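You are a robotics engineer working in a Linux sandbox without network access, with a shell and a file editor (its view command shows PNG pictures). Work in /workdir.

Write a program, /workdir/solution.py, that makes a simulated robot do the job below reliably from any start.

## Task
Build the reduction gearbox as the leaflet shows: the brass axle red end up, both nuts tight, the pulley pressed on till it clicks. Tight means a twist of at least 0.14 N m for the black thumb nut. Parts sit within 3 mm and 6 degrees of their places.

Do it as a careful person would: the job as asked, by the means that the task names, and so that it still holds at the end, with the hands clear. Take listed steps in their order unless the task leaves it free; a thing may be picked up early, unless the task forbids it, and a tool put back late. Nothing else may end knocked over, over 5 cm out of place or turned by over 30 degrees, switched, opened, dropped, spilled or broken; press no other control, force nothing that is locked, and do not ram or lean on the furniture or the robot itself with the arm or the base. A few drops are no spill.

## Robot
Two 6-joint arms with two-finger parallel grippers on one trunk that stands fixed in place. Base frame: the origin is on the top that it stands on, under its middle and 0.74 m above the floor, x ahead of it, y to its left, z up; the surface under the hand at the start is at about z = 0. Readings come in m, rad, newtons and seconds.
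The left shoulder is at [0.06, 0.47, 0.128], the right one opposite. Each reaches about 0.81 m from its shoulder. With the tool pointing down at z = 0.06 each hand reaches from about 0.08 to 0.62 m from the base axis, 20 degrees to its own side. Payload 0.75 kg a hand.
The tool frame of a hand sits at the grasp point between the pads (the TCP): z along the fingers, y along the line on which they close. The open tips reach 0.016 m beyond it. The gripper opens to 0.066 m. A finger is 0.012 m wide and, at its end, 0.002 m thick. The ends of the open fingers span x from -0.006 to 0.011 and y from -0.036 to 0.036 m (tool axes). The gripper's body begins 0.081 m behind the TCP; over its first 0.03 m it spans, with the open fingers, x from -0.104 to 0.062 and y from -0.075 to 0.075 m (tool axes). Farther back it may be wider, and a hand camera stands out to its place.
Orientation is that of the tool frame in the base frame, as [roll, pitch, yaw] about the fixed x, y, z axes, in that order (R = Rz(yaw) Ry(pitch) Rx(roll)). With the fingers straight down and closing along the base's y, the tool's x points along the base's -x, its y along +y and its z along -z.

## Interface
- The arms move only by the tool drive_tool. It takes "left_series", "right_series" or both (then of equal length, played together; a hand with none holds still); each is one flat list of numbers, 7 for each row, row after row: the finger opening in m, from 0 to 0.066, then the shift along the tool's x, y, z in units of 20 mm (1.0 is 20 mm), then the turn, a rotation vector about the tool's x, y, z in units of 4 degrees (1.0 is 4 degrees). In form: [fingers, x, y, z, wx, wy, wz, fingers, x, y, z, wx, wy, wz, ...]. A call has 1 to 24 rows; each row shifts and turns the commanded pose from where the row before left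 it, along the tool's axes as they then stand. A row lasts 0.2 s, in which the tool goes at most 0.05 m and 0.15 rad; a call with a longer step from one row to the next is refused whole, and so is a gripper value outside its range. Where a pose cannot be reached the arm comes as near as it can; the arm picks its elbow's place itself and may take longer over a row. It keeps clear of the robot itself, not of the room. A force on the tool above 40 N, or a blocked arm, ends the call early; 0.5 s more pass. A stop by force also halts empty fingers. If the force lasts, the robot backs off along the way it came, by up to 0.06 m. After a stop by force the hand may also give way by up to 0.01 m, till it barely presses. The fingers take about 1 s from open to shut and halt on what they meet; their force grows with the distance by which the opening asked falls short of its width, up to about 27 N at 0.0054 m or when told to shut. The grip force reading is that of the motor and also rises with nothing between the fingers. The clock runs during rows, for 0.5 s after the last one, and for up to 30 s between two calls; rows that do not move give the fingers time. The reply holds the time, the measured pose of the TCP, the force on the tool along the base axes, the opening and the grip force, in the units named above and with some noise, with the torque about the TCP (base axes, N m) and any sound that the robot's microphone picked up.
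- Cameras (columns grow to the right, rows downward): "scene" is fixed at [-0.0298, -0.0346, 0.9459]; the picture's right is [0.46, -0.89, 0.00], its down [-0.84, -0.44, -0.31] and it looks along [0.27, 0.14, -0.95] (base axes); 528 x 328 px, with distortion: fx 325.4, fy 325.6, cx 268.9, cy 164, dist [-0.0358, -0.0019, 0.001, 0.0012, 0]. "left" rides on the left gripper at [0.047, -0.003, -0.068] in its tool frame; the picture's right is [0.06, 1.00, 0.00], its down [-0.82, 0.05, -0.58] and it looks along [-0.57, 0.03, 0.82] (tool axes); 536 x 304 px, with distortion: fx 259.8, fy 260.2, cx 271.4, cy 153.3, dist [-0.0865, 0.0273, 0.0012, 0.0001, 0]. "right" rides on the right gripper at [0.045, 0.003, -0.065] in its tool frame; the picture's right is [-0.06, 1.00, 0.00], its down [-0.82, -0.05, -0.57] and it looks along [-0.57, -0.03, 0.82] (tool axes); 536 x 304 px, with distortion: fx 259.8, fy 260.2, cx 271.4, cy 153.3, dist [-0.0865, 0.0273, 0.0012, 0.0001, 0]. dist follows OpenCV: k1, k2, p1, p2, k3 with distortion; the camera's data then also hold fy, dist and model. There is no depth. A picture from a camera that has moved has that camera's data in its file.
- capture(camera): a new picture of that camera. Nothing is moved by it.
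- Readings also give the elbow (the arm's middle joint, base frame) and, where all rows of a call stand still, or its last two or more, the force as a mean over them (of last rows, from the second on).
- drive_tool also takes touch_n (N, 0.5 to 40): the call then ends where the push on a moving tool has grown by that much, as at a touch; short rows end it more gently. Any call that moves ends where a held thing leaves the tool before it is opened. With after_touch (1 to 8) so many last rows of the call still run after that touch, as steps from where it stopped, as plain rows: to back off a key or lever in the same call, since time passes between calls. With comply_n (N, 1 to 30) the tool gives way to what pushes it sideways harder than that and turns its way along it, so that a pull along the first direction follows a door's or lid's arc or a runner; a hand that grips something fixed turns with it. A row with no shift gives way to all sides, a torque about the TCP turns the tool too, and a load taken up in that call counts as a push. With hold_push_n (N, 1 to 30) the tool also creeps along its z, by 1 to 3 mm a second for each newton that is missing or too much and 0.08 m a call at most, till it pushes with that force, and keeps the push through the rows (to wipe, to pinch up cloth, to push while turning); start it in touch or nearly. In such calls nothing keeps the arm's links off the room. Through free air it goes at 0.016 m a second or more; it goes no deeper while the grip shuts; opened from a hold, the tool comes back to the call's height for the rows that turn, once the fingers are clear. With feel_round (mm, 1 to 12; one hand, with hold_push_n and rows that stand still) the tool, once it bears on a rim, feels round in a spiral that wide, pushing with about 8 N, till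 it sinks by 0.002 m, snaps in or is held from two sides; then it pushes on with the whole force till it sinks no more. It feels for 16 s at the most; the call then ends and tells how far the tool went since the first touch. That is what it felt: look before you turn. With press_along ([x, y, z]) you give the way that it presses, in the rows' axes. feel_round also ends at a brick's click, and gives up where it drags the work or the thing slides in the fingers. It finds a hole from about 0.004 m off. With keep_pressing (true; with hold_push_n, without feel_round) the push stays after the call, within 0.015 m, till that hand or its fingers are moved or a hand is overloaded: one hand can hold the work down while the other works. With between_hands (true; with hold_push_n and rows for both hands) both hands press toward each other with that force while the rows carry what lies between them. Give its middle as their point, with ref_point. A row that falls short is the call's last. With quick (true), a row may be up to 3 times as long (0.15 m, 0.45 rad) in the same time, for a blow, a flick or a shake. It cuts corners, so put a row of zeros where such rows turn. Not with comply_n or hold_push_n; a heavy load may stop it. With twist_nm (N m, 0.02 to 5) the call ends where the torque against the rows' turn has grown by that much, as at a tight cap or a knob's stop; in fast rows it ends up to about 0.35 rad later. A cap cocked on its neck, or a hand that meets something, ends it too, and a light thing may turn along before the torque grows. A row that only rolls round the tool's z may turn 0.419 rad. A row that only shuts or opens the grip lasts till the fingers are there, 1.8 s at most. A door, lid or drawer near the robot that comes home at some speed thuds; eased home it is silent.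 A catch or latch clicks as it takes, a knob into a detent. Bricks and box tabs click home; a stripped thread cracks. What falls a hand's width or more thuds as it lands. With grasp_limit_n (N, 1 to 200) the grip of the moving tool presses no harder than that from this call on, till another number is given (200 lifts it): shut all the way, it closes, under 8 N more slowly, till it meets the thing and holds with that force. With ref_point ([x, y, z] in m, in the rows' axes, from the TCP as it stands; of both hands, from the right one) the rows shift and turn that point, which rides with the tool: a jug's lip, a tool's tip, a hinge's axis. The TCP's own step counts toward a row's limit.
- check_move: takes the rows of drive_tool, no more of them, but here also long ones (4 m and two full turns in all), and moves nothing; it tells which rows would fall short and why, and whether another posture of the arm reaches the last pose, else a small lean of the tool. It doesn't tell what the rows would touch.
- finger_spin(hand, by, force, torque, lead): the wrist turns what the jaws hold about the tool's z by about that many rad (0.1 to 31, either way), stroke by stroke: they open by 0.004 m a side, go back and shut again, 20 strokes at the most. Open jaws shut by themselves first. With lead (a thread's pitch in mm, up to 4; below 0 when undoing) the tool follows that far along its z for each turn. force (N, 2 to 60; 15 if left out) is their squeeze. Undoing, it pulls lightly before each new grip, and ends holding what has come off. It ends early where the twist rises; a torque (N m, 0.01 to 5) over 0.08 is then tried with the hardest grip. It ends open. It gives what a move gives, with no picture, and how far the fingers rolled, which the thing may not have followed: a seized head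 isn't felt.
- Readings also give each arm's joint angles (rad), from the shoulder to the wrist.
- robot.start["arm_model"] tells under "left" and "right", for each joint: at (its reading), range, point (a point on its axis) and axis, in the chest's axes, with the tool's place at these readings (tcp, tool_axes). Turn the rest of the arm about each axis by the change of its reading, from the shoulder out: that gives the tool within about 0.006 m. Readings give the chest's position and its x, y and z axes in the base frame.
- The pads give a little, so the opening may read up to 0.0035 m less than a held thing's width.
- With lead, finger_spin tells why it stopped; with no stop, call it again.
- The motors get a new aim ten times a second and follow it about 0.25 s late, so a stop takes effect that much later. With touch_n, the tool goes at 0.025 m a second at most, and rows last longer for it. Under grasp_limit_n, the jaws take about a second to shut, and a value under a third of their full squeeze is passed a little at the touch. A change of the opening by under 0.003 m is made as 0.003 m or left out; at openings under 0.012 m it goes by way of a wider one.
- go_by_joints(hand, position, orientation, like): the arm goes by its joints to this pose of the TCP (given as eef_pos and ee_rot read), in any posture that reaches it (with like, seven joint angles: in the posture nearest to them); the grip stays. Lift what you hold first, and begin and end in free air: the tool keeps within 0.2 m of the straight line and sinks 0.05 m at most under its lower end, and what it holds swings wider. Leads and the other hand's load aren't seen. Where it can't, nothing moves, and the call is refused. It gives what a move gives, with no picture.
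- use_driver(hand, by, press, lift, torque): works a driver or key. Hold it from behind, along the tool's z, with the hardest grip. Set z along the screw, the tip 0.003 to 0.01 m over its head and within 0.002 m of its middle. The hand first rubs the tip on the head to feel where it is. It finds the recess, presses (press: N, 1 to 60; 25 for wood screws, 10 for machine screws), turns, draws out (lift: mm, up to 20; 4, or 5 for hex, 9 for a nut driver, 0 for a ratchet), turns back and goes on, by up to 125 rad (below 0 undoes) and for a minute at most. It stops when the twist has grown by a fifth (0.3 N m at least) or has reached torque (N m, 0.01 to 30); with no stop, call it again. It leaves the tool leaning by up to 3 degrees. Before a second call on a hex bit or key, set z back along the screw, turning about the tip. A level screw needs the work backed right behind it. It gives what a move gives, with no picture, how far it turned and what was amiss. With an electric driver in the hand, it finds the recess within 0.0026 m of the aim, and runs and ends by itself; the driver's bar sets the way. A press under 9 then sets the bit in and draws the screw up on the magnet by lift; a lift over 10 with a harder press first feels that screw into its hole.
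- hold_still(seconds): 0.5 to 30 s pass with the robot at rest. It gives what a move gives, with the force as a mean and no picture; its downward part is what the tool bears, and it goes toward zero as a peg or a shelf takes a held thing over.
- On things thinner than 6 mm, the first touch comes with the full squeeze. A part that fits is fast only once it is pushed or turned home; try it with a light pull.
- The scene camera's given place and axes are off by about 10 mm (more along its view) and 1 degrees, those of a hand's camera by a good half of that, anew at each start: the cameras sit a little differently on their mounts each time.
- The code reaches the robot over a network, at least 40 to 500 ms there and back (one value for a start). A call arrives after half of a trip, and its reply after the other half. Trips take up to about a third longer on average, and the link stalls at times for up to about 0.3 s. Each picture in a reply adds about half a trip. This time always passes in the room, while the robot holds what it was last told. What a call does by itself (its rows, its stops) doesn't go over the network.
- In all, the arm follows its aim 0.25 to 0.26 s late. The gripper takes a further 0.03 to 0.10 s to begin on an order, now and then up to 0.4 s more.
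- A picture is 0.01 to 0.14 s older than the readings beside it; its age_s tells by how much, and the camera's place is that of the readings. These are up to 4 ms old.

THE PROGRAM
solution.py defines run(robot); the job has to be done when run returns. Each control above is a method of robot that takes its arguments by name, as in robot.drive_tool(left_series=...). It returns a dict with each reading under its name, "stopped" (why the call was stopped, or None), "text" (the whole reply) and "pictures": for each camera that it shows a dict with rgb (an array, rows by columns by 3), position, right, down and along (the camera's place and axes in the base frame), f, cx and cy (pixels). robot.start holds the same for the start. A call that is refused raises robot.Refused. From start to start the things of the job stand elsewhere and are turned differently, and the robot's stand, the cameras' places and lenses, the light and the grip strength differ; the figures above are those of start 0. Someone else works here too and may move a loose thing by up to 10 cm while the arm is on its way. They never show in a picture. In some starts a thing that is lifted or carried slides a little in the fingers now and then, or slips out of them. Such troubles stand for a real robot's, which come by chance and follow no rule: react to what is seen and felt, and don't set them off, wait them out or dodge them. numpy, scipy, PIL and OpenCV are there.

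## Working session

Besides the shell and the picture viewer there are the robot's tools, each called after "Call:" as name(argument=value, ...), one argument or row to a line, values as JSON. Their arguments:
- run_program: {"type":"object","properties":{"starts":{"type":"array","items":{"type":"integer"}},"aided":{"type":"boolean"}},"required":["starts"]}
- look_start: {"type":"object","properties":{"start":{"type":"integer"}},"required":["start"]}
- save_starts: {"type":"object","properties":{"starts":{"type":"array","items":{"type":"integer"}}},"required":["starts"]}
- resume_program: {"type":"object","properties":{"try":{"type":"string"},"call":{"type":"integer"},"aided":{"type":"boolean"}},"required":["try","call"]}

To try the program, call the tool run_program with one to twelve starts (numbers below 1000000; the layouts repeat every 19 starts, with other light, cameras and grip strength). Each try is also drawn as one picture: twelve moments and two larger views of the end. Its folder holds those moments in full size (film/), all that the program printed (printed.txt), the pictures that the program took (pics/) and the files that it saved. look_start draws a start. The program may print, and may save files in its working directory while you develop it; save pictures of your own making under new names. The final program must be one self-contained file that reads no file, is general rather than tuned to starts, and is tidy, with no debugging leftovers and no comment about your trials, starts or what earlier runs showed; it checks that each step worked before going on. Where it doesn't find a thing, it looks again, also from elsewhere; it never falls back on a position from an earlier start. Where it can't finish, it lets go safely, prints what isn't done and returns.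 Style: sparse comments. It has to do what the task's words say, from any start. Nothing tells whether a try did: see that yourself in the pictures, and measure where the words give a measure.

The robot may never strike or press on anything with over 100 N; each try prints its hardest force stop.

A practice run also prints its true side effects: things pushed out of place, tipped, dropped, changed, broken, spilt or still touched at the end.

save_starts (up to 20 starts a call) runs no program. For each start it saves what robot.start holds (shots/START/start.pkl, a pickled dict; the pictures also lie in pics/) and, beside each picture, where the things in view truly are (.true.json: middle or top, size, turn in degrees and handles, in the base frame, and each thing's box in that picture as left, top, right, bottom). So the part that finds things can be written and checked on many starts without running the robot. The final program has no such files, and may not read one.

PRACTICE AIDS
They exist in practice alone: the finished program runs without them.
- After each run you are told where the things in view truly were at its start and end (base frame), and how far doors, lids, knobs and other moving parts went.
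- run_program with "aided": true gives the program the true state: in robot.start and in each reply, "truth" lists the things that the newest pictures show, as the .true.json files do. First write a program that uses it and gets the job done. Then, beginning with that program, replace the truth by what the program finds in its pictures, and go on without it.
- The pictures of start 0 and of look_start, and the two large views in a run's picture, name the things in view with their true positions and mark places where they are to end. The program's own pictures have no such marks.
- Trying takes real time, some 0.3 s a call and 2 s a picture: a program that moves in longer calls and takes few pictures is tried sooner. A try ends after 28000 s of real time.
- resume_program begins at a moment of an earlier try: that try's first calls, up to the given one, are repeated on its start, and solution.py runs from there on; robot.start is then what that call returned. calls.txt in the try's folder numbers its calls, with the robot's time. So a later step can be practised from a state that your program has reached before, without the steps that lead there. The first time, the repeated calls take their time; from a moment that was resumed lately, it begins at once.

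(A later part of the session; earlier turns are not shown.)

```bash
cd /workdir && ls -la && ls src dev && wc -l src/*.py dev/*.py && cat build.sh && cat src/a_geo.py src/b_shapes.py
```

```text
total 104
drwxr-xr-x  9 agent agent  4096 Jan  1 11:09 .
drwxr-xr-x 22 root  root   4096 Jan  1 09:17 ..
drwxr-xr-x  2 agent agent  4096 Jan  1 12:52 __pycache__
-rwxr-xr-x  1 agent agent   305 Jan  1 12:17 build.sh
drwxr-xr-x  2 agent agent  4096 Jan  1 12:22 dev
drwxr-xr-x  2 agent agent  4096 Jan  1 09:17 pics
drwxr-xr-x 24 agent agent  4096 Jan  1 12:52 runs
drwxr-xr-x 21 agent agent  4096 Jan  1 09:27 shots
-rw-r--r--  1 agent agent 64791 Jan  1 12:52 solution.py
drwxr-xr-x  2 agent agent  4096 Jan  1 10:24 src
drwxr-xr-x  3 agent agent  4096 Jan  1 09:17 start0
dev:
base0.py
bed0.py
bed1.py
cal.pkl
env.py
err.py
fing.py
fing2.py
kin0.py
log.py
mont.py
parts0.py
rd.py
sheet.py
stiff.py
t_stair.py
t_survey.py
trk.py
v0.py
vs.py

src:
a_geo.py
b_shapes.py
c_vision.py
d_arm.py
e_calib.py
f_world.py
g_job.py
   85 src/a_geo.py
  131 src/b_shapes.py
  261 src/c_vision.py
  220 src/d_arm.py
   52 src/e_calib.py
  143 src/f_world.py
  360 src/g_job.py
   25 dev/base0.py
   45 dev/bed0.py
   45 dev/bed1.py
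   83 dev/env.py
   26 dev/err.py
   27 dev/fing.py
   62 dev/fing2.py
   32 dev/kin0.py
   65 dev/log.py
   14 dev/mont.py
   27 dev/parts0.py
   12 dev/rd.py
   21 dev/sheet.py
   18 dev/stiff.py
   23 dev/t_stair.py
   13 dev/t_survey.py
   13 dev/trk.py
   65 dev/v0.py
   12 dev/vs.py
 1880 total
#!/bin/bash
# build.sh final | build.sh [try call [extra.py]]
cd /workdir
if [ "$1" = final ]; then cat src/*.py | grep -v '# dev$' > solution.py
else cat src/*.py dev/log.py $3 > solution.py; [ -n "$2" ] && echo "RESUME=('$1',$2)" >> solution.py; fi
python -m py_compile solution.py && wc -l solution.py
"""Builds the reduction gearbox of the leaflet. Lengths are in mm, angles in rad."""
import itertools
from functools import cached_property, lru_cache
from math import acos, asin, atan2, cos, hypot, pi, radians, sin
from typing import NamedTuple

import cv2
import numpy as np
from numpy.linalg import norm
from scipy.spatial.transform import Rotation

UP = np.array([0., 0., 1.])


class Trouble(Exception):
    """A step that did not work."""


# ---------------------------------------------------------------- geometry

def rot(*vector):
    return cv2.Rodrigues(np.array(vector, float))[0]


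def rotvec(R):
    return Rotation.from_matrix(R).as_rotvec()


def frame(R=np.eye(3), p=(0, 0, 0)):
    M = np.eye(4)
    M[:3, :3], M[:3, 3] = R, p
    return M


def shift(*p):
    return frame(p=p)


def flat(x, y, yaw=0., z=0.):
    return frame(rot(0, 0, yaw), (x, y, z))


def inv(M):
    return frame(M[:3, :3].T, -M[:3, :3].T @ M[:3, 3])


def apply(M, points):
    return np.asarray(points, float) @ M[:3, :3].T + M[:3, 3]


def twist(x):
    return frame(rot(*x[3:]), x[:3])


def untwist(M):
    return np.r_[M[:3, 3], rotvec(M[:3, :3])]


def skew(p):
    return np.array([[0, -p[2], p[1]], [p[2], 0, -p[0]], [-p[1], p[0], 0]])


def adjoint(M):
    A = np.zeros((6, 6))
    A[:3, :3] = A[3:, 3:] = M[:3, :3]
    A[:3, 3:] = skew(M[:3, 3]) @ M[:3, :3]
    return A


def wrap(angle, period=2 * pi):
    return (angle + period / 2) % period - period / 2


def heading(M):
    return atan2(M[1, 0] - M[0, 1], M[0, 0] + M[1, 1])


def tool_down(yaw, lean=0.):
    """Fingers down; the hand camera looks toward yaw, and lean swings the tips that way."""
    return rot(0, 0, yaw) @ rot(0, pi - lean, 0)


def grid(*axes):
    return np.stack(np.meshgrid(*axes, indexing='ij'), -1).reshape(-1, len(axes)).astype(float)



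# ---------------------------------------------------------------- shapes

def circle(x, r, z):
    n = max(12, int(2.2 * r))
    a = (np.arange(n) + 0.5) * 2 * pi / n
    return np.c_[x + r * np.cos(a), r * np.sin(a), np.full(n, z), -np.sin(a), np.cos(a), np.zeros(n)]


def segment(a, b, step=4.):
    a, b = np.array(a, float), np.array(b, float)
    n = max(2, int(norm(b - a) / step))
    t = (np.arange(n)[:, None] + 0.5) / n
    return np.c_[a + t * (b - a), np.tile((b - a) / norm(b - a), (n, 1))]


def tooth_edges(count, z):
    pitch, edges = 2 * pi / count, []
    for side in (-1, 1):
        tip, root = (rot(0, 0, side * half * pitch) @ [0.6 * (count + out), 0, z]
                     for half, out in ((0.12, 2), (0.34, -2)))
        edges.append(np.r_[(tip + root) / 2, (tip - root) / norm(tip - root)])
    edges.append([0.6 * (count + 2) - 0.15, 0, z, 0, 1, 0])
    pairs = np.reshape(edges, (-1, 3))
    return np.vstack([(pairs @ rot(0, 0, -k * pitch)).reshape(-1, 6) for k in range(count)])


class Shape:
    """Upright solids along the x axis, with the origin in the middle of the foot.

    rounds and cores: (x, radius, bottom, top), with and without clean edges; blocks: (half length,
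    half width, bottom, top); rings: (x, radius, height); teeth: (count, bottom, top); paint:
    (colour, x, radius or half sizes, height).
    """

    def __init__(self, rounds=(), cores=(), blocks=(), rings=(), teeth=None, paint=()):
        self.rounds, self.blocks, self.teeth, self.paint = rounds, blocks, teeth, paint
        self.solids = [*rounds, *cores] + ([(0, 0.6 * teeth[0] - 0.5, *teeth[1:])] if teeth else [])
        self.height = max(solid[3] for solid in [*self.solids, *blocks])
        self.round = not blocks
        self.radius = max([solid[1] for solid in self.solids] + [block[0] for block in blocks])
        edges = [circle(*ring) for ring in rings] + [circle(x, r, z) for x, r, *ends in rounds for z in ends]
        for length, width, *ends in blocks:
            for side, z in itertools.product((-1, 1), ends):
                edges += [segment((5 - length, side * width, z), (length - 5, side * width, z), 6),
                          segment((side * length, 5 - width, z), (side * length, width - 5, z))]
        self.fixed = np.vstack(edges + [np.zeros((0, 6))])
        if teeth:
            self.fine = tooth_edges(teeth[0], teeth[2])
            self.blurred = np.vstack([circle(0, 0.6 * teeth[0] + 0.3, z) for z in teeth[1:]])

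    def edges(self, eye):
        """Rows of point and direction, for the edges that can be seen from eye."""
        edges = [self.fixed]
        if self.teeth:
            edges.append(self.fine if norm(eye) < TEETH_RANGE else self.blurred)
        for x, r, bottom, top in self.rounds:
            bearing = atan2(eye[1], eye[0] - x)
            half = acos(min(1, r / max(hypot(eye[0] - x, eye[1]), 1e-6)))
            if half > 0.5 and top - bottom > 4:
                for a in (bearing - half, bearing + half):
                    foot = x + r * cos(a), r * sin(a)
                    edges.append(segment((*foot, bottom + 1), (*foot, top - 1), 2.5))
        edges = np.vstack(edges)
        return edges[~self.hides(edges[:, :3], eye)]

    def hides(self, points, eye, slack=0.3):
        way = eye - points
        way[abs(way) < 1e-9] = 1e-9
        hidden = np.zeros(len(points), bool)
        for x, r, bottom, top in self.solids:
            out = points[:, :2] - [x, 0]
            a, b = (way[:, :2] ** 2).sum(1), (out * way[:, :2]).sum(1)
            root = np.sqrt(np.maximum(b * b - a * ((out ** 2).sum(1) - (r - slack) ** 2), 0))
            levels = (np.array([[bottom + slack], [top - slack]]) - points[:, 2]) / way[:, 2]
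            hidden |= (np.maximum((-b - root) / a, levels.min(0)).clip(0)
                       < np.minimum((root - b) / a, levels.max(0)).clip(None, 1))
        for length, width, bottom, top in self.blocks:
            low = (np.array([-length, -width, bottom]) + slack - points) / way
            high = (np.array([length, width, top]) - slack - points) / way
            hidden |= np.minimum(low, high).max(1).clip(0) < np.maximum(low, high).min(1).clip(None, 1)
        return hidden

    def distance(self, points):
        x, y, z = points.T
        sides = [(np.hypot(x - at, y) - r, bottom, top) for at, r, bottom, top in self.solids]
        sides += [(np.maximum(abs(x) - length, abs(y) - width), bottom, top)
                  for length, width, bottom, top in self.blocks]
        return np.min([np.maximum(side, np.maximum(bottom - z, z - top)) for side, bottom, top in sides], 0)


TEETH_RANGE = 190.
POCKET, FIRST, MIDDLE, OUTPUT, POSTS = -55., -25., 7.4, 42.2, (-84., 84.)
BUSHES = FIRST, MIDDLE, OUTPUT
SLOTS = -38., 0., 38.
SHAPES = {
    'bed': Shape(blocks=[(98, 32, 0, 20.1)],
                 rounds=[(x, 7.45, 20.1, 32) for x in BUSHES] + [(x, 6.3, 20.1, 64.7) for x in POSTS]
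                 + [(x, 2.8, 64.7, 80.5) for x in POSTS],
                 rings=[(POCKET, 12.2, 20.1), (OUTPUT, 12, 20.1)] + [(x, 3.9, 32) for x in BUSHES],
                 paint=[('blue', 0, (98, 32), 18), ('red', OUTPUT, 12, 20)]),
    'bridge plate': Shape(blocks=[(95.9, 11.9, 0, 6)],
                          rings=[(x, 3.4, 6) for x in BUSHES + POSTS] + [(OUTPUT, 9, 6)],
                          paint=[('pale', 0, (96, 12), 6), ('red', OUTPUT, 9, 6)]),
    'rack': Shape(blocks=[(56, 13, 0, 3.8)], rounds=[(x, 7.9, 3.8, 17.5) for x in SLOTS],
                  rings=[(x, 3, 4.8) for x in (-19, 19)],
                  paint=[('dark', 0, (56, 13), 4), ('red', SLOTS[2], 3.5, 65)]),
    'motor': Shape(rounds=[(0, 11.8, 0.6, 27.5)], teeth=(14, 28, 36.2), paint=[('brass', 0, 9, 35)]),
    'steel axle': Shape(rounds=[(0, 3, 1, 53)]),
    'brass axle': Shape(rounds=[(0, 3, 1, 65)]),
    'long collar': Shape(rounds=[(0, 6.5, 0, 17.8)], rings=[(0, 3.3, 17.8)], paint=[('black', 0, 7.5, 9)]),
    'short collar': Shape(rounds=[(0, 6.5, 0, 8.7)], rings=[(0, 3.3, 8.7)], paint=[('orange', 0, 7, 5)]),
    'white gear': Shape(teeth=(36, 0, 6), cores=[(0, 8.5, 6, 16)], rings=[(0, 3.1, 16)],
                        paint=[('pale', 0, 21, 6), ('dark', 0, 5, 14)]),
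    'yellow gear': Shape(teeth=(40, 0, 6), cores=[(0, 8.5, 6, 16)], rings=[(0, 3.1, 16)],
                         paint=[('yellow', 0, 24, 5)]),
    'green gear': Shape(teeth=(44, 0, 6), rounds=[(0, 8, 6, 14)], rings=[(0, 3.1, 14)],
                        paint=[('green', 0, 26.5, 5)]),
    'thumb nut': Shape(rounds=[(0, 10.85, 3, 11.9)], rings=[(0, 3, 11.9)], paint=[('black', 0, 11.5, 6)]),
    'pulley': Shape(rounds=[(0, 17, 0.7, 14)], paint=[('red', 0, 17.5, 8)]),
}


class Thing:
    def __init__(self, kind, pose):
        self.kind, self.shape, self.pose = kind, SHAPES[kind], pose

    def covers(self, pose):
        """Whether the middle of pose lies within this thing's outline."""
        return self.shape.distance(apply(inv(self.pose) @ pose, np.zeros((1, 3))) * [1, 1, 0] + [0, 0, 3.5])[0] < 3
```

```bash
cd /workdir && cat src/c_vision.py src/d_arm.py
```

```text
# ---------------------------------------------------------------- pictures

SIGHT = 460.
# Corners of a finger in the tool's frame; y counts outward from its pad.
FINGER = np.array([[8.4, 0.25, 19.1], [-1.5, 0, 17.7], [15.6, 19.8, -20], [-15.3, 3.9, -20],
                   [22.5, 36, -50], [-26, 7, -50], [27, 5.5, -47], [-20, 45, -68], [15, 50, -68]])


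def finger_corners(gap, side):
    return (FINGER + [0, gap / 2, 0]) * [1, side, 1]


class Fingers:
    """The fingers' sharp edges, which show where the camera sits on the hand."""

    def __init__(self, gap):
        edges = []
        for side in (-1, 1):
            near, far, outer, inner = finger_corners(gap, side)[:4]
            for a, b, start, end in ((near, outer, .04, .75), (far, inner, .04, .9), (near, far, .15, .85)):
                edges.append(segment(a + (b - a) * start, a + (b - a) * end, 1.2))
        self.fixed = np.vstack(edges)

    def edges(self, eye):
        return self.fixed


class Fit(NamedTuple):
    """A shape found in a picture. The last three tell what the picture alone says, in the camera's frame."""
    pose: np.ndarray
    spread: np.ndarray
    support: float
    seen: float
    relative: np.ndarray
    information: np.ndarray
    pull: np.ndarray


def spread_of(*sigmas):
    """Covariance of a twist, from three spreads in mm and three in degrees."""
    return np.diag(np.r_[sigmas[:3], np.radians(sigmas[3:])] ** 2)


@lru_cache(None)
def paint_kernels(size, yaw, step):
    """Averaging kernels over a patch of paint and over a band round it."""
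    n = int((norm(size) + 10) / step)
    points = grid(*[np.arange(-n, n + 1) * step] * 2) @ rot(0, 0, yaw)[:2, :2]
    out = (abs(points) - size).max(1) if np.ndim(size) else norm(points, axis=1) - size
    return [(mask / mask.sum()).astype(np.float32).reshape(2 * n + 1, -1) for mask in (out < 0, abs(out - 5) < 3)]


class View:
    """A picture of a hand's camera."""

    def __init__(self, picture, arm):
        self.arm, self.gap = arm, arm.gap
        self.q = arm.solve(camera_pose(picture) @ inv(arm.told_mount))
        self.focal = np.array([picture['f'], picture['fy']])
        self.centre = np.array([picture['cx'], picture['cy']])
        self.lens = picture['dist']
        self.rgb = picture['rgb']
        self.size = np.array(self.rgb.shape[1::-1])
        self.prepare()

    def prepare(self):
        """Takes up the arm's present calibration."""
        self.tool = self.arm.pose(self.q)
        self.camera = self.tool @ self.arm.mount
        self.eye = self.camera[:3, 3]
        self.free = np.ones(self.rgb.shape[:2], np.uint8)
        for side in (-1, 1):
            corners = apply(inv(self.arm.mount), finger_corners(self.gap, side))
            outline = np.vstack([segment(a, b, 2)[:, :3] for a, b in itertools.combinations(corners, 2)] + [corners])
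            hull = cv2.convexHull(self.project(outline[outline[:, 2] > 3]).round().astype(np.int32))
            cv2.fillConvexPoly(self.free, hull, 0)
        self.free = cv2.erode(self.free, np.ones((5, 5), np.uint8), borderValue=0)

    @cached_property
    def image(self):
        return cv2.GaussianBlur(self.rgb.astype(np.float32) / 255, (0, 0), 0.6)

    @cached_property
    def slopes(self):
        root = np.sqrt(self.image + 0.05)
        u, v = (cv2.Sobel(root, cv2.CV_32F, *order, scale=0.25) for order in ((1, 0), (0, 1)))
        return np.dstack([(u * u).sum(2), (u * v).sum(2), (v * v).sum(2)])

    @cached_property
    def colours(self):
        """For each colour's name, a map that is about 1 higher on that colour than around it."""
        hue, strength, value = cv2.split(cv2.cvtColor(self.image, cv2.COLOR_RGB2HSV))
        hue = (hue + 60) % 360 - 60

        def tint(low, high, least):
            return (np.minimum(hue - low, high - hue) / 4).clip(0, 1) * ((strength - least) / 0.12).clip(0, 1)

        blue = np.log((self.image[..., 2] + 0.05) / (self.image[..., 1] + 0.05))
        blue = (blue - np.percentile(blue[self.free > 0], 30) - 0.04) / 0.06
        dark, pale = -np.log(value + 0.03), np.log(self.image.min(2).clip(0.35))
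        return {'red': tint(-15, 16, 0.3), 'orange': tint(13, 40, 0.3), 'yellow': tint(34, 60, 0.4),
                'green': tint(110, 152, 0.24), 'brass': np.maximum(tint(30, 80, 0.1), (value - 0.93) / 0.06),
                'blue': blue.clip(0, 1) * (value > 0.2), 'black': 1.3 * dark, 'dark': 2.5 * dark, 'pale': 3 * pale}

    def project(self, points):
        """Pixels of points in the camera's frame."""
        depth = np.maximum(points[..., 2], 1e-3)
        x, y = points[..., 0] / depth, points[..., 1] / depth
        k1, k2, p1, p2, k3 = self.lens
        r2 = np.minimum(x * x + y * y, 2.5)
        gain = 1 + r2 * (k1 + r2 * (k2 + r2 * k3))
        pixels = np.stack([x * gain + 2 * p1 * x * y + p2 * (r2 + 2 * x * x),
                           y * gain + 2 * p2 * x * y + p1 * (r2 + 2 * y * y)], -1)
        return (pixels * self.focal + self.centre).clip(-3000, 3000)

    @staticmethod
    def sample(image, pixels):
        return cv2.remap(image, pixels.astype(np.float32), None, cv2.INTER_LINEAR)

    def shows(self, points, others=()):
        """Which of these points of the room are in plain view."""
        shown = self.sample(self.free, self.project(apply(inv(self.camera), points))[None])[0] > 0
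        for thing in others:
            local = inv(thing.pose)
            shown &= ~thing.shape.hides(apply(local, points), apply(local, self.eye), -0.4)
        return shown

    def outline(self, shape, pose, others):
        """A shape's edges in plain view, and their share of those that face the camera."""
        edges = shape.edges(apply(inv(pose), self.eye))
        if others is None:
            return edges, 1.
        shown = self.shows(apply(pose, edges[:, :3]), others)
        return edges[shown], shown.mean()

    def place_edges(self, edges, relative):
        pixels = self.project(apply(relative, edges[:, :3]))
        along = self.project(apply(relative, edges[:, :3] + 0.1 * edges[:, 3:])) - pixels
        along /= norm(along, axis=1, keepdims=True) + 1e-9
        return pixels, along, along[:, ::-1] * [-1, 1]

    def search(self, shape, pose, reach, step, others=(), turns=(0,), plenty=0.06):
        """The pose within reach, along its own axes, where the shape's edges match the picture's best."""
        offsets = step * grid(*(range(-n, n + 1) for n in np.round(np.divide(reach, step)).astype(int)))
        blur = 0.35 * step * self.focal[0] / max(norm(pose[:3, 3] - self.eye), 60)
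        image = cv2.GaussianBlur(self.slopes, (0, 0), blur) * hypot(1, blur)
        shifts = offsets @ pose[:3, :3].T
        best = -1, pose
        for turned in (pose @ flat(0, 0, turn) for turn in turns):
            edges = self.outline(shape, turned, others)[0]
            if len(edges) < 6:
                continue
            relative = inv(self.camera) @ turned
            u, v = self.place_edges(edges, relative)[2].T
            points = apply(relative, edges[:, :3]) + (shifts @ self.camera[:3, :3])[:, None]
            slopes = self.sample(image, self.project(points))
            across = (slopes * np.c_[u * u, 2 * u * v, v * v]).sum(2).clip(0)
            along = (slopes[..., 0] + slopes[..., 2] - across).clip(0)
            contrast = (np.sqrt(across) - np.sqrt(along)).clip(0)
            scores = (contrast / (contrast + plenty)).mean(1)
            if scores.max() > best[0]:
                best = scores.max(), shift(*shifts[scores.argmax()]) @ turned
        return best[1]

    def nearest_edges(self, edges, relative, reach):
        """For each edge point: the picture's edge near it, the normal, its weight and its bright side."""
        pixels, along, normals = self.place_edges(edges, relative)
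        steps = np.arange(-reach - 1, reach + 1.1, 0.5)
        line = pixels[:, None] + steps[:, None] * normals[:, None]
        profile = sum(self.sample(self.image, line + k * along[:, None]) for k in (-0.8, 0, 0.8)) / 3
        change, steps = profile[:, 2:] - profile[:, :-2], steps[1:-1]
        slope = norm(change, axis=2)
        peaks = (slope[:, 1:-1] >= slope[:, 2:]) & (slope[:, 1:-1] > slope[:, :-2])
        merit = peaks * np.sqrt(slope[:, 1:-1]) * np.exp(-0.5 * (steps[1:-1] / reach) ** 2)
        i, j = np.arange(len(edges)), merit.argmax(1) + 1
        a, b, c = slope[i, j - 1], slope[i, j], slope[i, j + 1]
        offset = (steps[j] + 0.25 * (a - c) / np.minimum(a - 2 * b + c, -1e-9)).clip(-reach, reach)
        weights = ((b / np.sqrt(profile[i, j].mean(1) + 0.05) - 0.016) / 0.06).clip(0, 1) * peaks.any(1)
        return pixels + offset[:, None] * normals, normals, weights, np.sign(change[i, j].sum(1))

    def fit(self, shape, pose, spread, others=(), start=None, reaches=(3, 2, 1.5)):
        """Moves a shape that is expected at pose till its edges lie on the picture's."""
        prior = np.zeros((7, 7))
        prior[:6, :6], prior[6, 6] = np.linalg.inv(spread), 0.2 ** -2
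        expected, relative = (inv(self.camera) @ M for M in (pose, pose if start is None else start))
        bleed = 0.
        for reach in reaches:
            edges, seen = self.outline(shape, self.camera @ relative, others)
            if len(edges) < 6:
                return Fit(pose, spread, 0., 0., expected, np.zeros((6, 6)), np.zeros(6))
            found, normals, weights, bright = self.nearest_edges(edges, relative, reach)
            for _ in range(3):
                points = apply(relative, edges[:, :3])
                miss = ((self.project(points) - found) * normals).sum(1) + bleed * bright
                gain = normals * self.focal / points[:, 2:]
                gain = np.c_[gain, -(gain * points[:, :2]).sum(1) / points[:, 2]] @ relative[:3, :3]
                J = np.c_[gain, np.cross(edges[:, :3], gain), bright]
                trust = weights / (1 + (miss / (0.3 * reach)) ** 2) / 0.4 ** 2 * min(1, 60 / len(edges))
                H, g = J.T @ (J * trust[:, None]), J.T @ (trust * miss)
                step = -np.linalg.solve(H + prior, g + prior @ np.r_[untwist(inv(expected) @ relative), bleed])
                relative, bleed = relative @ twist(step[:6]), bleed + step[6]
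        support = np.mean(np.sqrt(weights) * np.exp(-0.5 * (miss / 0.7) ** 2))
        information = H[:6, :6] - np.outer(H[:6, 6], H[:6, 6]) / (H[6, 6] + prior[6, 6])
        pull = -np.linalg.solve(information + 0.01 * prior[:6, :6], (g + H @ step)[:6])
        return Fit(self.camera @ relative, np.linalg.inv(information + prior[:6, :6]), support, seen,
                   relative, information, pull)

    def contrast(self, colour, size, ground, step, yaws):
        """For each yaw, a map over ground of how much a patch of that size stands out in that colour."""
        points = apply(inv(self.camera), ground)
        pixels = self.project(points)
        free = self.sample(self.free, pixels) * (points[..., 2] > 20) * ((points ** 2).sum(2) < SIGHT ** 2)
        layer = np.dstack([self.sample(self.colours[colour], pixels) * free, free]).astype(np.float32)
        for yaw in yaws:
            inside, around = (cv2.filter2D(layer, -1, kernel, borderType=cv2.BORDER_CONSTANT)
                              for kernel in paint_kernels(size, yaw, step))
            contrast = inside[..., 0] / (inside[..., 1] + 0.01) - around[..., 0] / (around[..., 1] + 0.01)
            yield np.where((inside[..., 1] > 0.6) & (around[..., 1] > 0.4) & (contrast > 0.1), contrast.clip(0, 1), -9)

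    def proposals(self, shape, floor, centre, reach, most):
        """Poses on a level floor, near centre, where the picture has the shape's colours."""
        step = 2.5 if shape.round else 4.
        axis = np.arange(-reach - shape.radius - 8, reach + shape.radius + 8, step, np.float32)
        ground = grid(axis + centre[0], axis + centre[1], [floor]).reshape(len(axis), len(axis), 3)
        yaws = [0.] if shape.round else np.radians(np.arange(0, 360, 7.5))
        scores = np.zeros((len(yaws), len(axis), len(axis)), np.float32)
        for colour, x, size, z in reversed(shape.paint):
            maps = list(self.contrast(colour, size, ground + z * UP, step, yaws[:24 if np.ndim(size) else 1]))
            if x:
                maps = [cv2.dilate(maps[0], np.ones((3, 3), np.uint8))]
            for score, yaw, contrast in zip(scores, yaws, itertools.cycle(maps)):
                score += np.roll(contrast, (-round(x * cos(yaw) / step), -round(x * sin(yaw) / step)), (0, 1))
            if scores.max() < 0:
                return []
        best, found = scores.max(0) / len(shape.paint), []
        while len(found) < most and best.max() > 0.25:
            i, j = np.unravel_index(best.argmax(), best.shape)
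            found.append((best[i, j], flat(*ground[i, j, :2], yaws[scores[:, i, j].argmax()], floor)))
            best[np.hypot.outer(axis - axis[i], axis - axis[j]) < shape.radius + 6] = 0
        return found

    def match(self, shape, pose, reach, spread, others=()):
        """Searches near pose, within reach along its axes, and then fits."""
        turns = np.radians([-3, 0, 3]) * min(1, max(reach) / 5) if not shape.round else [0]
        if shape.teeth and norm(pose[:3, 3] - self.eye) < TEETH_RANGE:
            turns = np.arange(5) / 5 * 2 * pi / shape.teeth[0]
        step = max(0.5, max(reach) / 7, np.prod(np.add(reach, 0.25)) ** (1 / 3) / 6)
        start = self.search(shape, pose, reach, step, others, turns)
        if shape.round:
            pose = frame(start[:3, :3], pose[:3, 3])
        return self.fit(shape, pose, spread, others, start)

    def fit_mount(self):
        """Finds where the camera truly sits, from the fingers in the picture."""
        fingers, start = Fingers(self.gap), self.tool
        for reach, step in (((20, 16, 24), 2), ((3, 3, 5), 0.5)):
            start = self.search(fingers, start, reach, step, None, plenty=0.5)
        fit = self.fit(fingers, self.tool, spread_of(8, 8, 10, 0.5, 0.5, 0.5), None, start)
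        return inv(fit.relative), fit

# ---------------------------------------------------------------- arms

JOINTS = [0, 1, 3, 4, 5, 6]
OPEN = 66.


class Arm:
    """One arm. Joint values q are the motors' readings; pose(q) is where the tool truly is."""

    def __init__(self, robot, side):
        self.robot, self.side = robot, side
        start = robot.start
        model = start['arm_model'][side]
        points = np.array(model['point']) * 1000
        self.shoulder = points[1] + np.array(start['chest position']) * 1000
        upper = points[3] - points[1]
        self.upper, self.fore = norm(upper), norm(points[5] - points[3])
        self.hand = norm(np.array(model['tcp']) * 1000 - points[5])
        self.bend = asin(np.cross(model['axis'][1], UP) @ upper / self.upper) - model['at'][1]
        self.mirror = np.sign(model['axis'][0][2])
        self.signs = np.array([self.mirror, 1, 1, self.mirror, 1, self.mirror])
        self.low, self.high = np.array(model['range'])[JOINTS].T
        self.errors, self.offset = np.zeros(len(ERROR_PRIOR)), np.eye(4)
        self.band, self.sag = np.ones(6), np.zeros(6)
        self.grip = OPEN
        self.read(start)
        self.aim = self.q.copy()
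        self.told_mount = inv(self.chain(self.q)[0]) @ camera_pose(start['pictures'][side])
        self.mount = self.told_mount

    def chain(self, q):
        """The tool's frame, and each joint's axis and a point on it."""
        R1 = rot(0, 0, q[0])
        elbow = self.shoulder + R1 @ [sin(q[1] + self.bend), 0, cos(q[1] + self.bend)] * self.upper
        R3 = R1 @ rot(0, q[1] + q[2] - pi / 2, 0)
        wrist = elbow + R3[:, 0] * self.fore
        R4 = R3 @ rot(q[3], 0, 0)
        R = R4 @ rot(0, q[4] + pi / 2, 0) @ rot(0, 0, q[5])
        axes = np.array([UP, R1[:, 1], R1[:, 1], R3[:, 0], R4[:, 1], R[:, 2]])
        points = np.array([self.shoulder, self.shoulder, elbow, wrist, wrist, wrist])
        return frame(R, wrist + R[:, 2] * self.hand), axes, points

    def solve(self, T):
        d = T[:3, 3] - T[:3, 2] * self.hand - self.shoulder
        span = min(norm(d), self.upper + self.fore - 0.01)
        inner = acos((self.upper ** 2 + span ** 2 - self.fore ** 2) / (2 * self.upper * span))
        outer = acos((span ** 2 - self.upper ** 2 - self.fore ** 2) / (2 * self.upper * self.fore))
        q = [atan2(d[1], d[0]), atan2(hypot(d[0], d[1]), d[2]) - inner - self.bend, outer + self.bend]
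        W = (rot(0, 0, q[0]) @ rot(0, q[1] + q[2] - pi / 2, 0)).T @ T[:3, :3] @ rot(0, -pi / 2, 0)
        return np.array(q + [atan2(W[1, 0], -W[2, 0]), acos(np.clip(W[0, 0], -1, 1)), atan2(W[0, 1], W[0, 2])])

    def jacobian(self, q, point=None):
        T, axes, points = self.chain(q)
        point = T[:3, 3] if point is None else point
        return np.vstack([np.cross(axes, point - points).T, axes.T])

    def load(self, q):
        """The lever, in dm, of the hand's weight about each joint."""
        T, axes, points = self.chain(q)
        return (np.cross(apply(T, HAND_MASS) - points, -UP) * axes).sum(1) / 100

    def error_terms(self, q):
        """How zero offsets, give under the arm's weight and play turn each joint."""
        load = self.load(q)
        return np.hstack([np.eye(6), np.diag(load - [0, 4.5, 2.8, 0, 0, 0])[:, 1:5],
                          np.diag(np.tanh(load * 15))[:, 3:5]])

    def wobble(self, q):
        """Covariance of the hand's twist in the room that no calibration explains."""
        J, A = self.jacobian(q, np.zeros(3)), adjoint(self.chain(q)[0])
        return J @ np.diag(JOINT_WOBBLE ** 2) @ J.T + A @ spread_of(.25, .25, .25, .05, .05, .05) @ A.T

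    def links(self, q):
        return q + self.error_terms(q) @ self.errors

    def pose(self, q=None):
        return self.chain(self.links(self.q if q is None else q))[0] @ self.offset

    def joints(self, T):
        q = self.solve(T @ inv(self.offset))
        return q - self.error_terms(q - self.errors[:6]) @ self.errors

    def read(self, reply):
        side = self.side
        self.reply = reply
        R = Rotation.from_euler('xyz', reply[side + '_ee_rot']).as_matrix()
        self.q = self.solve(frame(R, np.array(reply[side + '_eef_pos']) * 1000))
        self.gap = reply[side + '_finger_gap'] * 1000
        self.force = np.array(reply.get(side + '_mean force', reply[side + '_wrist_force']))

    def send(self, aims, **options):
        """Plays a list of joint aims, one row each."""
        for first in range(0, len(aims), 24):
            series, last = [], self.chain(self.aim)[0]
            for aim in aims[first:first + 24]:
                T = self.chain(aim)[0]
                step = untwist(inv(last) @ T)
                series += [self.grip / 1000, *(step[:3] / 20), *(step[3:] / radians(4))]
                last, self.aim = T, aim
            self.read(self.robot.drive_tool(**{self.side + '_series': [float(v) for v in series]}, **options))
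            if self.reply['stopped']:
                self.aim = self.q.copy()
                return False
        return True

    def lead(self, q, way):
        """The aim that brings the joints to q against their sag and friction, when they come that way."""
        load = abs(self.load(q))
        sag = SAG + SAG_BY_LOAD * load + self.sag
        return q - sag + way * self.band * (FRICTION + FRICTION_BY_LOAD * load)

    def track(self, path, learn=True):
        """Follows a joint path. Each aim leads its joint by the friction, and at the end lets off."""
        last, aims, way = self.q, [], np.zeros(6)
        for q in path:
            moves = abs(q - last) > 0.001
            way, last = np.where(moves, np.sign(q - last), way), np.where(moves, q, last)
            aims.append(self.lead(q, way))
        waits = 2 if len(path) > 1 and abs(path[-1] - path[-2]).max() > 0.02 else 1
        done = self.send(self.spaced(aims + aims[-1:] * waits + [self.lead(path[-1], 0)]))
        if done and learn:
            miss = np.clip(self.q - path[-1], -0.008, 0.008) * abs(way)
            self.sag += 0.5 * miss
            self.band = np.clip(self.band - 0.15 * miss * way / (FRICTION + 3 * FRICTION_BY_LOAD), 0.4, 2)
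        return done

    def press(self, T, point, force, circles=(), **options):
        """Bears straight down at a point of the tool, which the wrist may lead round in circles.

        An aim that merely lay lower would make the soft arm slide outward.
        """
        q = self.joints(T)
        J = self.jacobian(q, apply(T, point))
        give = -J[2] * force / STIFFNESS
        way = np.sign(give) * [0, 1, 1, 0, 0, 0]
        aims, last = [self.lead(q, way) + give] * 2, np.zeros(2)
        for radius in circles:
            for angle in np.arange(8) * pi / 4:
                turn = np.linalg.solve(J[:2, 3:5], [radius * cos(angle), radius * sin(angle)])
                way[3:5], last = np.sign(turn - last), turn
                aims.append(self.lead(q + np.r_[0, 0, 0, turn, 0], way) + give)
        way[3:5] = 0
        return self.send(self.spaced(aims + [self.lead(q, way) + give] * 2), **options)

    def spaced(self, aims):
        out, last = [], self.aim
        for aim in aims:
            step = untwist(inv(self.chain(last)[0]) @ self.chain(aim)[0])
            n = int(max(norm(step[:3]) / 42, norm(step[3:]) / 0.135, abs(aim - last).max() / 0.2)) + 1
            out += [last + (aim - last) * (i + 1) / n for i in range(n)]
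            last = aim
        return out

    def line(self, T, step, start=None):
        """Joint path on which the tool goes straight and turns evenly."""
        q0, q1 = self.q if start is None else start, self.joints(T)
        A, B = self.chain(q0)[0], self.chain(q1)[0]
        spin = q1[5] - q0[5]
        n = int(max(norm(B[:3, 3] - A[:3, 3]) / step, abs(q1 - q0).max() / 0.13)) + 1
        path = []
        for t in np.arange(1, n + 1) / n:
            z = A[:3, 2] * (1 - t) + B[:3, 2] * t
            z /= norm(z)
            y = np.cross(z, [1, 0, 0])
            y /= norm(y)
            q = self.solve(frame(np.c_[np.cross(y, z), y, z], A[:3, 3] * (1 - t) + B[:3, 3] * t))
            path.append(np.r_[q[:5], q0[5] + spin * t])
        return path

    def go(self, T, step=30., learn=True):
        return self.track(self.line(T, step), learn)

    def creep(self, T, point, learn=True):
        """A small move that brings a point of the tool where T has it. The heavy joints stick,
        so they only go downward or far, and the wrist makes up for the rest."""
        goal = self.joints(T)
        J = self.jacobian(goal, apply(T, point))
        step = goal - self.q
        sinks = (step * np.linalg.solve(J, [0, 0, -1, 0, 0, 0]) > 1e-6) & (np.arange(6) > 0)
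        goal = np.where(sinks | (abs(step) > STICKY), goal, self.q)
        miss = apply(T, point) - apply(self.pose(goal), point)
        goal[3:5] += np.linalg.solve(J[:2, 3:5], miss[:2])
        return self.track([goal], learn)

    def look(self):
        return View(self.robot.capture(camera=self.side)['pictures'][self.side], self)

    def polar(self, radius, inward, lean, height):
        yaw = -radians(inward) * np.sign(self.shoulder[1])
        return frame(tool_down(yaw, radians(lean)), (*self.shoulder[:2] + [radius * cos(yaw), radius * sin(yaw)], height))

    def fingers(self, gap, **options):
        self.grip = gap
        self.send([self.aim], **options)

    def sync(self):
        """Gives the arm an absolute aim at the place where it stands."""
        self.aim = self.q.copy()
        T = self.chain(self.aim)[0]
        self.read(self.robot.go_by_joints(
            hand=self.side, position=(T[:3, 3] / 1000).tolist(),
            orientation=Rotation.from_matrix(T[:3, :3]).as_euler('xyz').tolist(),
            like=np.insert(self.aim * self.signs, 2, 0).tolist()))


FRICTION, FRICTION_BY_LOAD = np.array([[4, 2, 3.5, 2.5, 3, 4], [0, 2.6, 2, 0, 0, 0]]) / 1000
SAG, SAG_BY_LOAD = np.array([[0, -4, 0, 0, -1, 0], [0, 5, 3.5, 0, 0, 0]]) / 1000
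STICKY = np.array([4, 5, 5, 0, 0, 6]) / 1000
STIFFNESS = np.array([160, 320, 320, 70, 70, 70]) * 1000.
JOINT_WOBBLE = np.radians([0.07, 0.07, 0.07, 0.2, 0.15, 0.15])
OFFSET_PRIOR = spread_of(0.6, 0.6, 1.5, 0.25, 0.25, 0.25)
HAND_MASS = np.array([-10., 0., -110.])
ERROR_PRIOR = np.radians([0.7, 0.7, 0.7, 2.5, 2.5, 3., .1, .1, .5, .5, .2, .2])


def camera_pose(picture):
    U, _, V = np.linalg.svd(np.array([picture['right'], picture['down'], picture['along']]).T)
    return frame(U @ V, np.array(picture['position']) * 1000)
```

```bash
cd /workdir && cat src/e_calib.py src/f_world.py
```

```text
# ---------------------------------------------------------------- calibration

def calibrate(sightings, rounds=6):
    """Least squares for the arms' errors and the things' places, from (view, thing, fit) triples."""
    views, things = (list(dict.fromkeys(s[k] for s in sightings)) for k in (0, 1))
    arms = list(dict.fromkeys(view.arm for view in views))
    index, total, n = {}, 0, len(ERROR_PRIOR)
    for items, size in ((arms, n + 6), (views, 6), (things, 3)):
        for item in items:
            index[item], total = np.arange(total, total + size), total + size
    wobbles = {view: np.zeros(6) for view in views}
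    floor = spread_of(0.2, 0.2, 0.4, 0.5, 0.5, 0.1)
    for turn in range(rounds):
        H, g = np.eye(total) * 1e-6, np.zeros(total)

        def add(columns, J, weight, miss):
            H[np.ix_(columns, columns)] += J.T @ weight @ J
            g[columns] += J.T @ weight @ miss

        for arm in arms:
            add(index[arm][:n], np.eye(n), np.diag(ERROR_PRIOR ** -2), arm.errors)
            add(index[arm][n:], np.eye(6), np.linalg.inv(OFFSET_PRIOR), untwist(arm.offset))
        for view in views:
            weight, miss = np.linalg.inv(view.arm.wobble(view.q)), wobbles[view]
            add(index[view], np.eye(6), weight / (1 + miss @ weight @ miss / 30), miss)
        for view, thing, fit in sightings:
            arm = view.arm
            tool = arm.pose(view.q)
            camera = twist(wobbles[view]) @ tool @ arm.mount
            pose, weight = thing.pose, np.linalg.solve(np.eye(6) + fit.information @ floor, fit.information)
            if thing.shape.round:
                pose = frame(rot(0, 0, heading(camera @ fit.relative)), pose[:3, 3])
                weight = weight - np.outer(weight[5], weight[5]) / (weight[5, 5] + 1e-6)
            miss = untwist(inv(camera @ fit.relative) @ pose) - fit.pull
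            by_camera = np.hstack([arm.jacobian(arm.links(view.q), np.zeros(3)) @ arm.error_terms(view.q),
                                   adjoint(tool), np.eye(6)])
            by_thing = adjoint(inv(pose) @ thing.pose)[:, [0, 1, 5]]
            tolerance = 20 * 10 ** max(0, 3 - turn)
            add(np.r_[index[arm], index[view], index[thing]], np.hstack([-adjoint(inv(pose)) @ by_camera, by_thing]),
                weight / (1 + miss @ weight @ miss / tolerance), miss)
        step = -np.linalg.solve(H, g)
        for arm in arms:
            arm.errors = arm.errors + step[index[arm][:n]]
            arm.offset = arm.offset @ twist(step[index[arm][n:]])
        for view in views:
            wobbles[view] += step[index[view]]
        for thing in things:
            x, y, yaw = step[index[thing]]
            thing.pose = thing.pose @ flat(x, y, 0 if thing.shape.round else yaw)
    return wobbles


# ---------------------------------------------------------------- the table

# Survey poses round a shoulder: radius, degrees toward the other arm, degrees of lean.
SURVEY = [(150, -10, -18), (150, 35, -18), (150, 80, -18), (300, 85, -10), (300, 57, -10), (300, 28, -10),
          (300, 0, -10), (420, 15, 0), (450, 35, 0), (500, 52, 5), (470, 68, 0)]
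LOOSE = {'motor': 1, 'long collar': 1, 'short collar': 1, 'white gear': 1, 'yellow gear': 1, 'green gear': 1,
         'thumb nut': 2, 'pulley': 1}
REST_HEIGHT = 12.
ON_TABLE = spread_of(4, 4, 0.1, 0.1, 0.1, 4)


def own_axes(spread, pose, axes=np.eye(4)):
    """A twist's covariance, given along axes, in the frame of pose."""
    A = adjoint(inv(pose) @ axes)
    return A @ spread @ A.T


def level(pose, floor):
    return flat(*pose[:2, 3], heading(pose), floor)


def apart(a, b):
    return norm(a[:2, 3] - b[:2, 3])


def sight(view, kind, floor=0., near=None, reach=300., doubt=1., others=(), most=3):
    """Likely places of a kind of thing in a picture, the best first, as (merit, fit).

    doubt tells how many times worse than a calibrated one the camera's pose is known.
    """
    shape, found = SHAPES[kind], []
    centre = view.eye + 200 * view.camera[:3, 2] if near is None else near
    for colour, pose in view.proposals(shape, floor, centre, reach, most):
        if view.outline(shape, pose, others)[1] < (0.7 if shape.round else 0.35):
            continue
        spread = ON_TABLE + own_axes(spread_of(1.5, 1.5, 1.5, 0.3, 0.3, 0.3), pose, view.camera) * doubt ** 2
        fit = view.match(shape, pose, (5, 5, 0), spread, others)
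        if not shape.round:
            fit = view.fit(shape, pose, spread, others, fit.pose, (8, 6, 4, 3, 2, 1.5) if doubt > 2 else (3, 2, 1.5))
        if fit.seen > (0.8 if shape.round else 0.4):
            found.append((fit.support * min(1., 0.5 + 0.7 * colour), fit))
    return sorted(found, key=lambda pair: -pair[0])


def gather(views, kind, floor, doubt, least, taken=()):
    """Groups the sightings of a kind by place. Gives (thing, sightings), the best attested first."""
    groups, tolerance = [], 10 * doubt
    found = [(merit, view, fit) for view in views for merit, fit in sight(view, kind, floor, doubt=doubt)]
    for merit, view, fit in sorted(found, key=lambda item: -item[0]):
        pose = level(fit.pose, floor)
        if merit < least or any(thing.covers(pose) for thing in taken):
            continue
        for group in groups:
            thing = group[1]
            if apart(thing.pose, pose) < tolerance and (thing.shape.round or abs(heading(inv(pose) @ thing.pose)) < 0.3):
                break
        else:
            group = [0., Thing(kind, pose), []]
            groups.append(group)
        group[0] += (merit - least + 0.05) * fit.seen
        group[2].append((view, group[1], fit))
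    return [group[1:] for group in sorted(groups, key=lambda group: -group[0])]


# ---------------------------------------------------------------- planning

def hand_points(gap):
    """Points on the fingers, and on the gripper's body with its camera."""
    levels = np.arange(TIP, -70, -6.)
    back, front, thick = (np.interp(-levels, [-TIP, 20, 45, 70], values)
                          for values in ([-4, -15, -24, -30], [10, 16, 27, 30], [2, 20, 33, 40]))
    fingers = np.vstack([np.c_[back + (front - back) * u, side * (gap / 2 + thick * v), levels] for side in (-1, 1)
                         for u, v in ((0, 0), (1, 0), (0, .5), (1, .5), (0, 1), (.5, 1), (1, 1))])
    body = np.vstack([grid(np.linspace(-104, 62, 11), np.linspace(-75, 75, 9), [-81]),
                      grid([-104, -20, 62], [-75, 0, 75], [-111, -150]),
                      grid([64], [-21, 0, 21], [-56]), grid([80], [-21, 21], [-75])])
    return fingers, body


TIP = 16.
TRUNK = Shape(cores=[(0, 52, 0, 110), (0, 28, 0, 900)])
ARM_FOOT = Shape(cores=[(0, 95, 0, 20), (0, 55, 0, 170)])
REST = Shape(blocks=[(62, 13, 0, REST_HEIGHT)])


class Room:
    """What is known of the things round the robot."""

    def __init__(self, arms):
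        self.things = []
        self.fixtures = [(TRUNK, np.eye(4))] + [(ARM_FOOT, flat(*arm.shoulder[:2])) for arm in arms]
        self.leaflet = None

    def near(self, pose, *but, within=160.):
        return [thing for thing in self.things
                if thing not in but and apart(thing.pose, pose) < within + thing.shape.radius]

    def clearance(self, points, but=(), fixtures_only=False):
        centre = points.mean(0)
        spread = norm(points - centre, axis=1).max() + 40
        solids = self.fixtures + [(thing.shape, thing.pose) for thing in self.things
                                  if thing not in but and not fixtures_only]
        return min([40.] + [shape.distance(apply(inv(pose), points)).min() for shape, pose in solids
                            if norm(pose[:2, 3] - centre[:2]) < spread + shape.radius
                            and points[:, 2].min() < pose[2, 3] + shape.height + 40])

    def strain(self, arm, T):
        """How awkward a pose is for the arm's joints; infinite where it is out of reach."""
        q = arm.joints(T)
        if q[2] < 0.5 or q[2] > 2.7 or abs(q[3]) > 1.2 or q[4] < 0.4 or (np.minimum(q - arm.low, arm.high - q) < 0.1).any():
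            return np.inf
        return (max(0, 1.15 - q[2]) / 0.35) ** 2 + 0.4 * q[3] ** 2 + 0.03 * q[5] ** 2 + max(0, q[4] - 1.9) * 5

    def risk(self, arm, T, gap, but=()):
        """How near the hand comes to things; infinite where it would touch."""
        fingers, body = (apply(T, points) for points in hand_points(gap))
        _, _, joints = arm.chain(arm.joints(T))
        forearm = np.linspace(joints[2], joints[3], 12)
        margins = np.array([self.clearance(fingers, but) - 1, self.clearance(body, but) - 4,
                            self.clearance(forearm, but, True) - 36])
        if margins.min() < 0:
            return np.inf
        cost = 3 * max(0, 1 - margins[0] / 8) ** 2 + 3 * max(0, 1 - margins[1] / 25) ** 2
        if self.leaflet is not None:
            points = np.vstack([fingers, body])
            beyond = (points[:, 0] - self.leaflet - 0.45 * points[:, 2])[points[:, 2] < 280].max(initial=-99)
            cost += (max(0, beyond + 10) / 15) ** 2
        return cost

    def best_pose(self, arm, poses, gap, but=(), rises=(0.,)):
        """The cheapest of (cost, pose) pairs that the arm reaches freely, also when raised by rises."""
        rated = [(cost + max(self.strain(arm, shift(0, 0, rise) @ T) for rise in (rises[0], rises[-1])), T)
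                 for cost, T in poses]
        best = np.inf, None
        for cost, T in sorted(rated, key=lambda pair: pair[0]):
            if cost >= best[0]:
                break
            cost += max(self.risk(arm, shift(0, 0, rise) @ T, gap, but) for rise in rises)
            if cost < best[0]:
                best = cost, T
        return best
```

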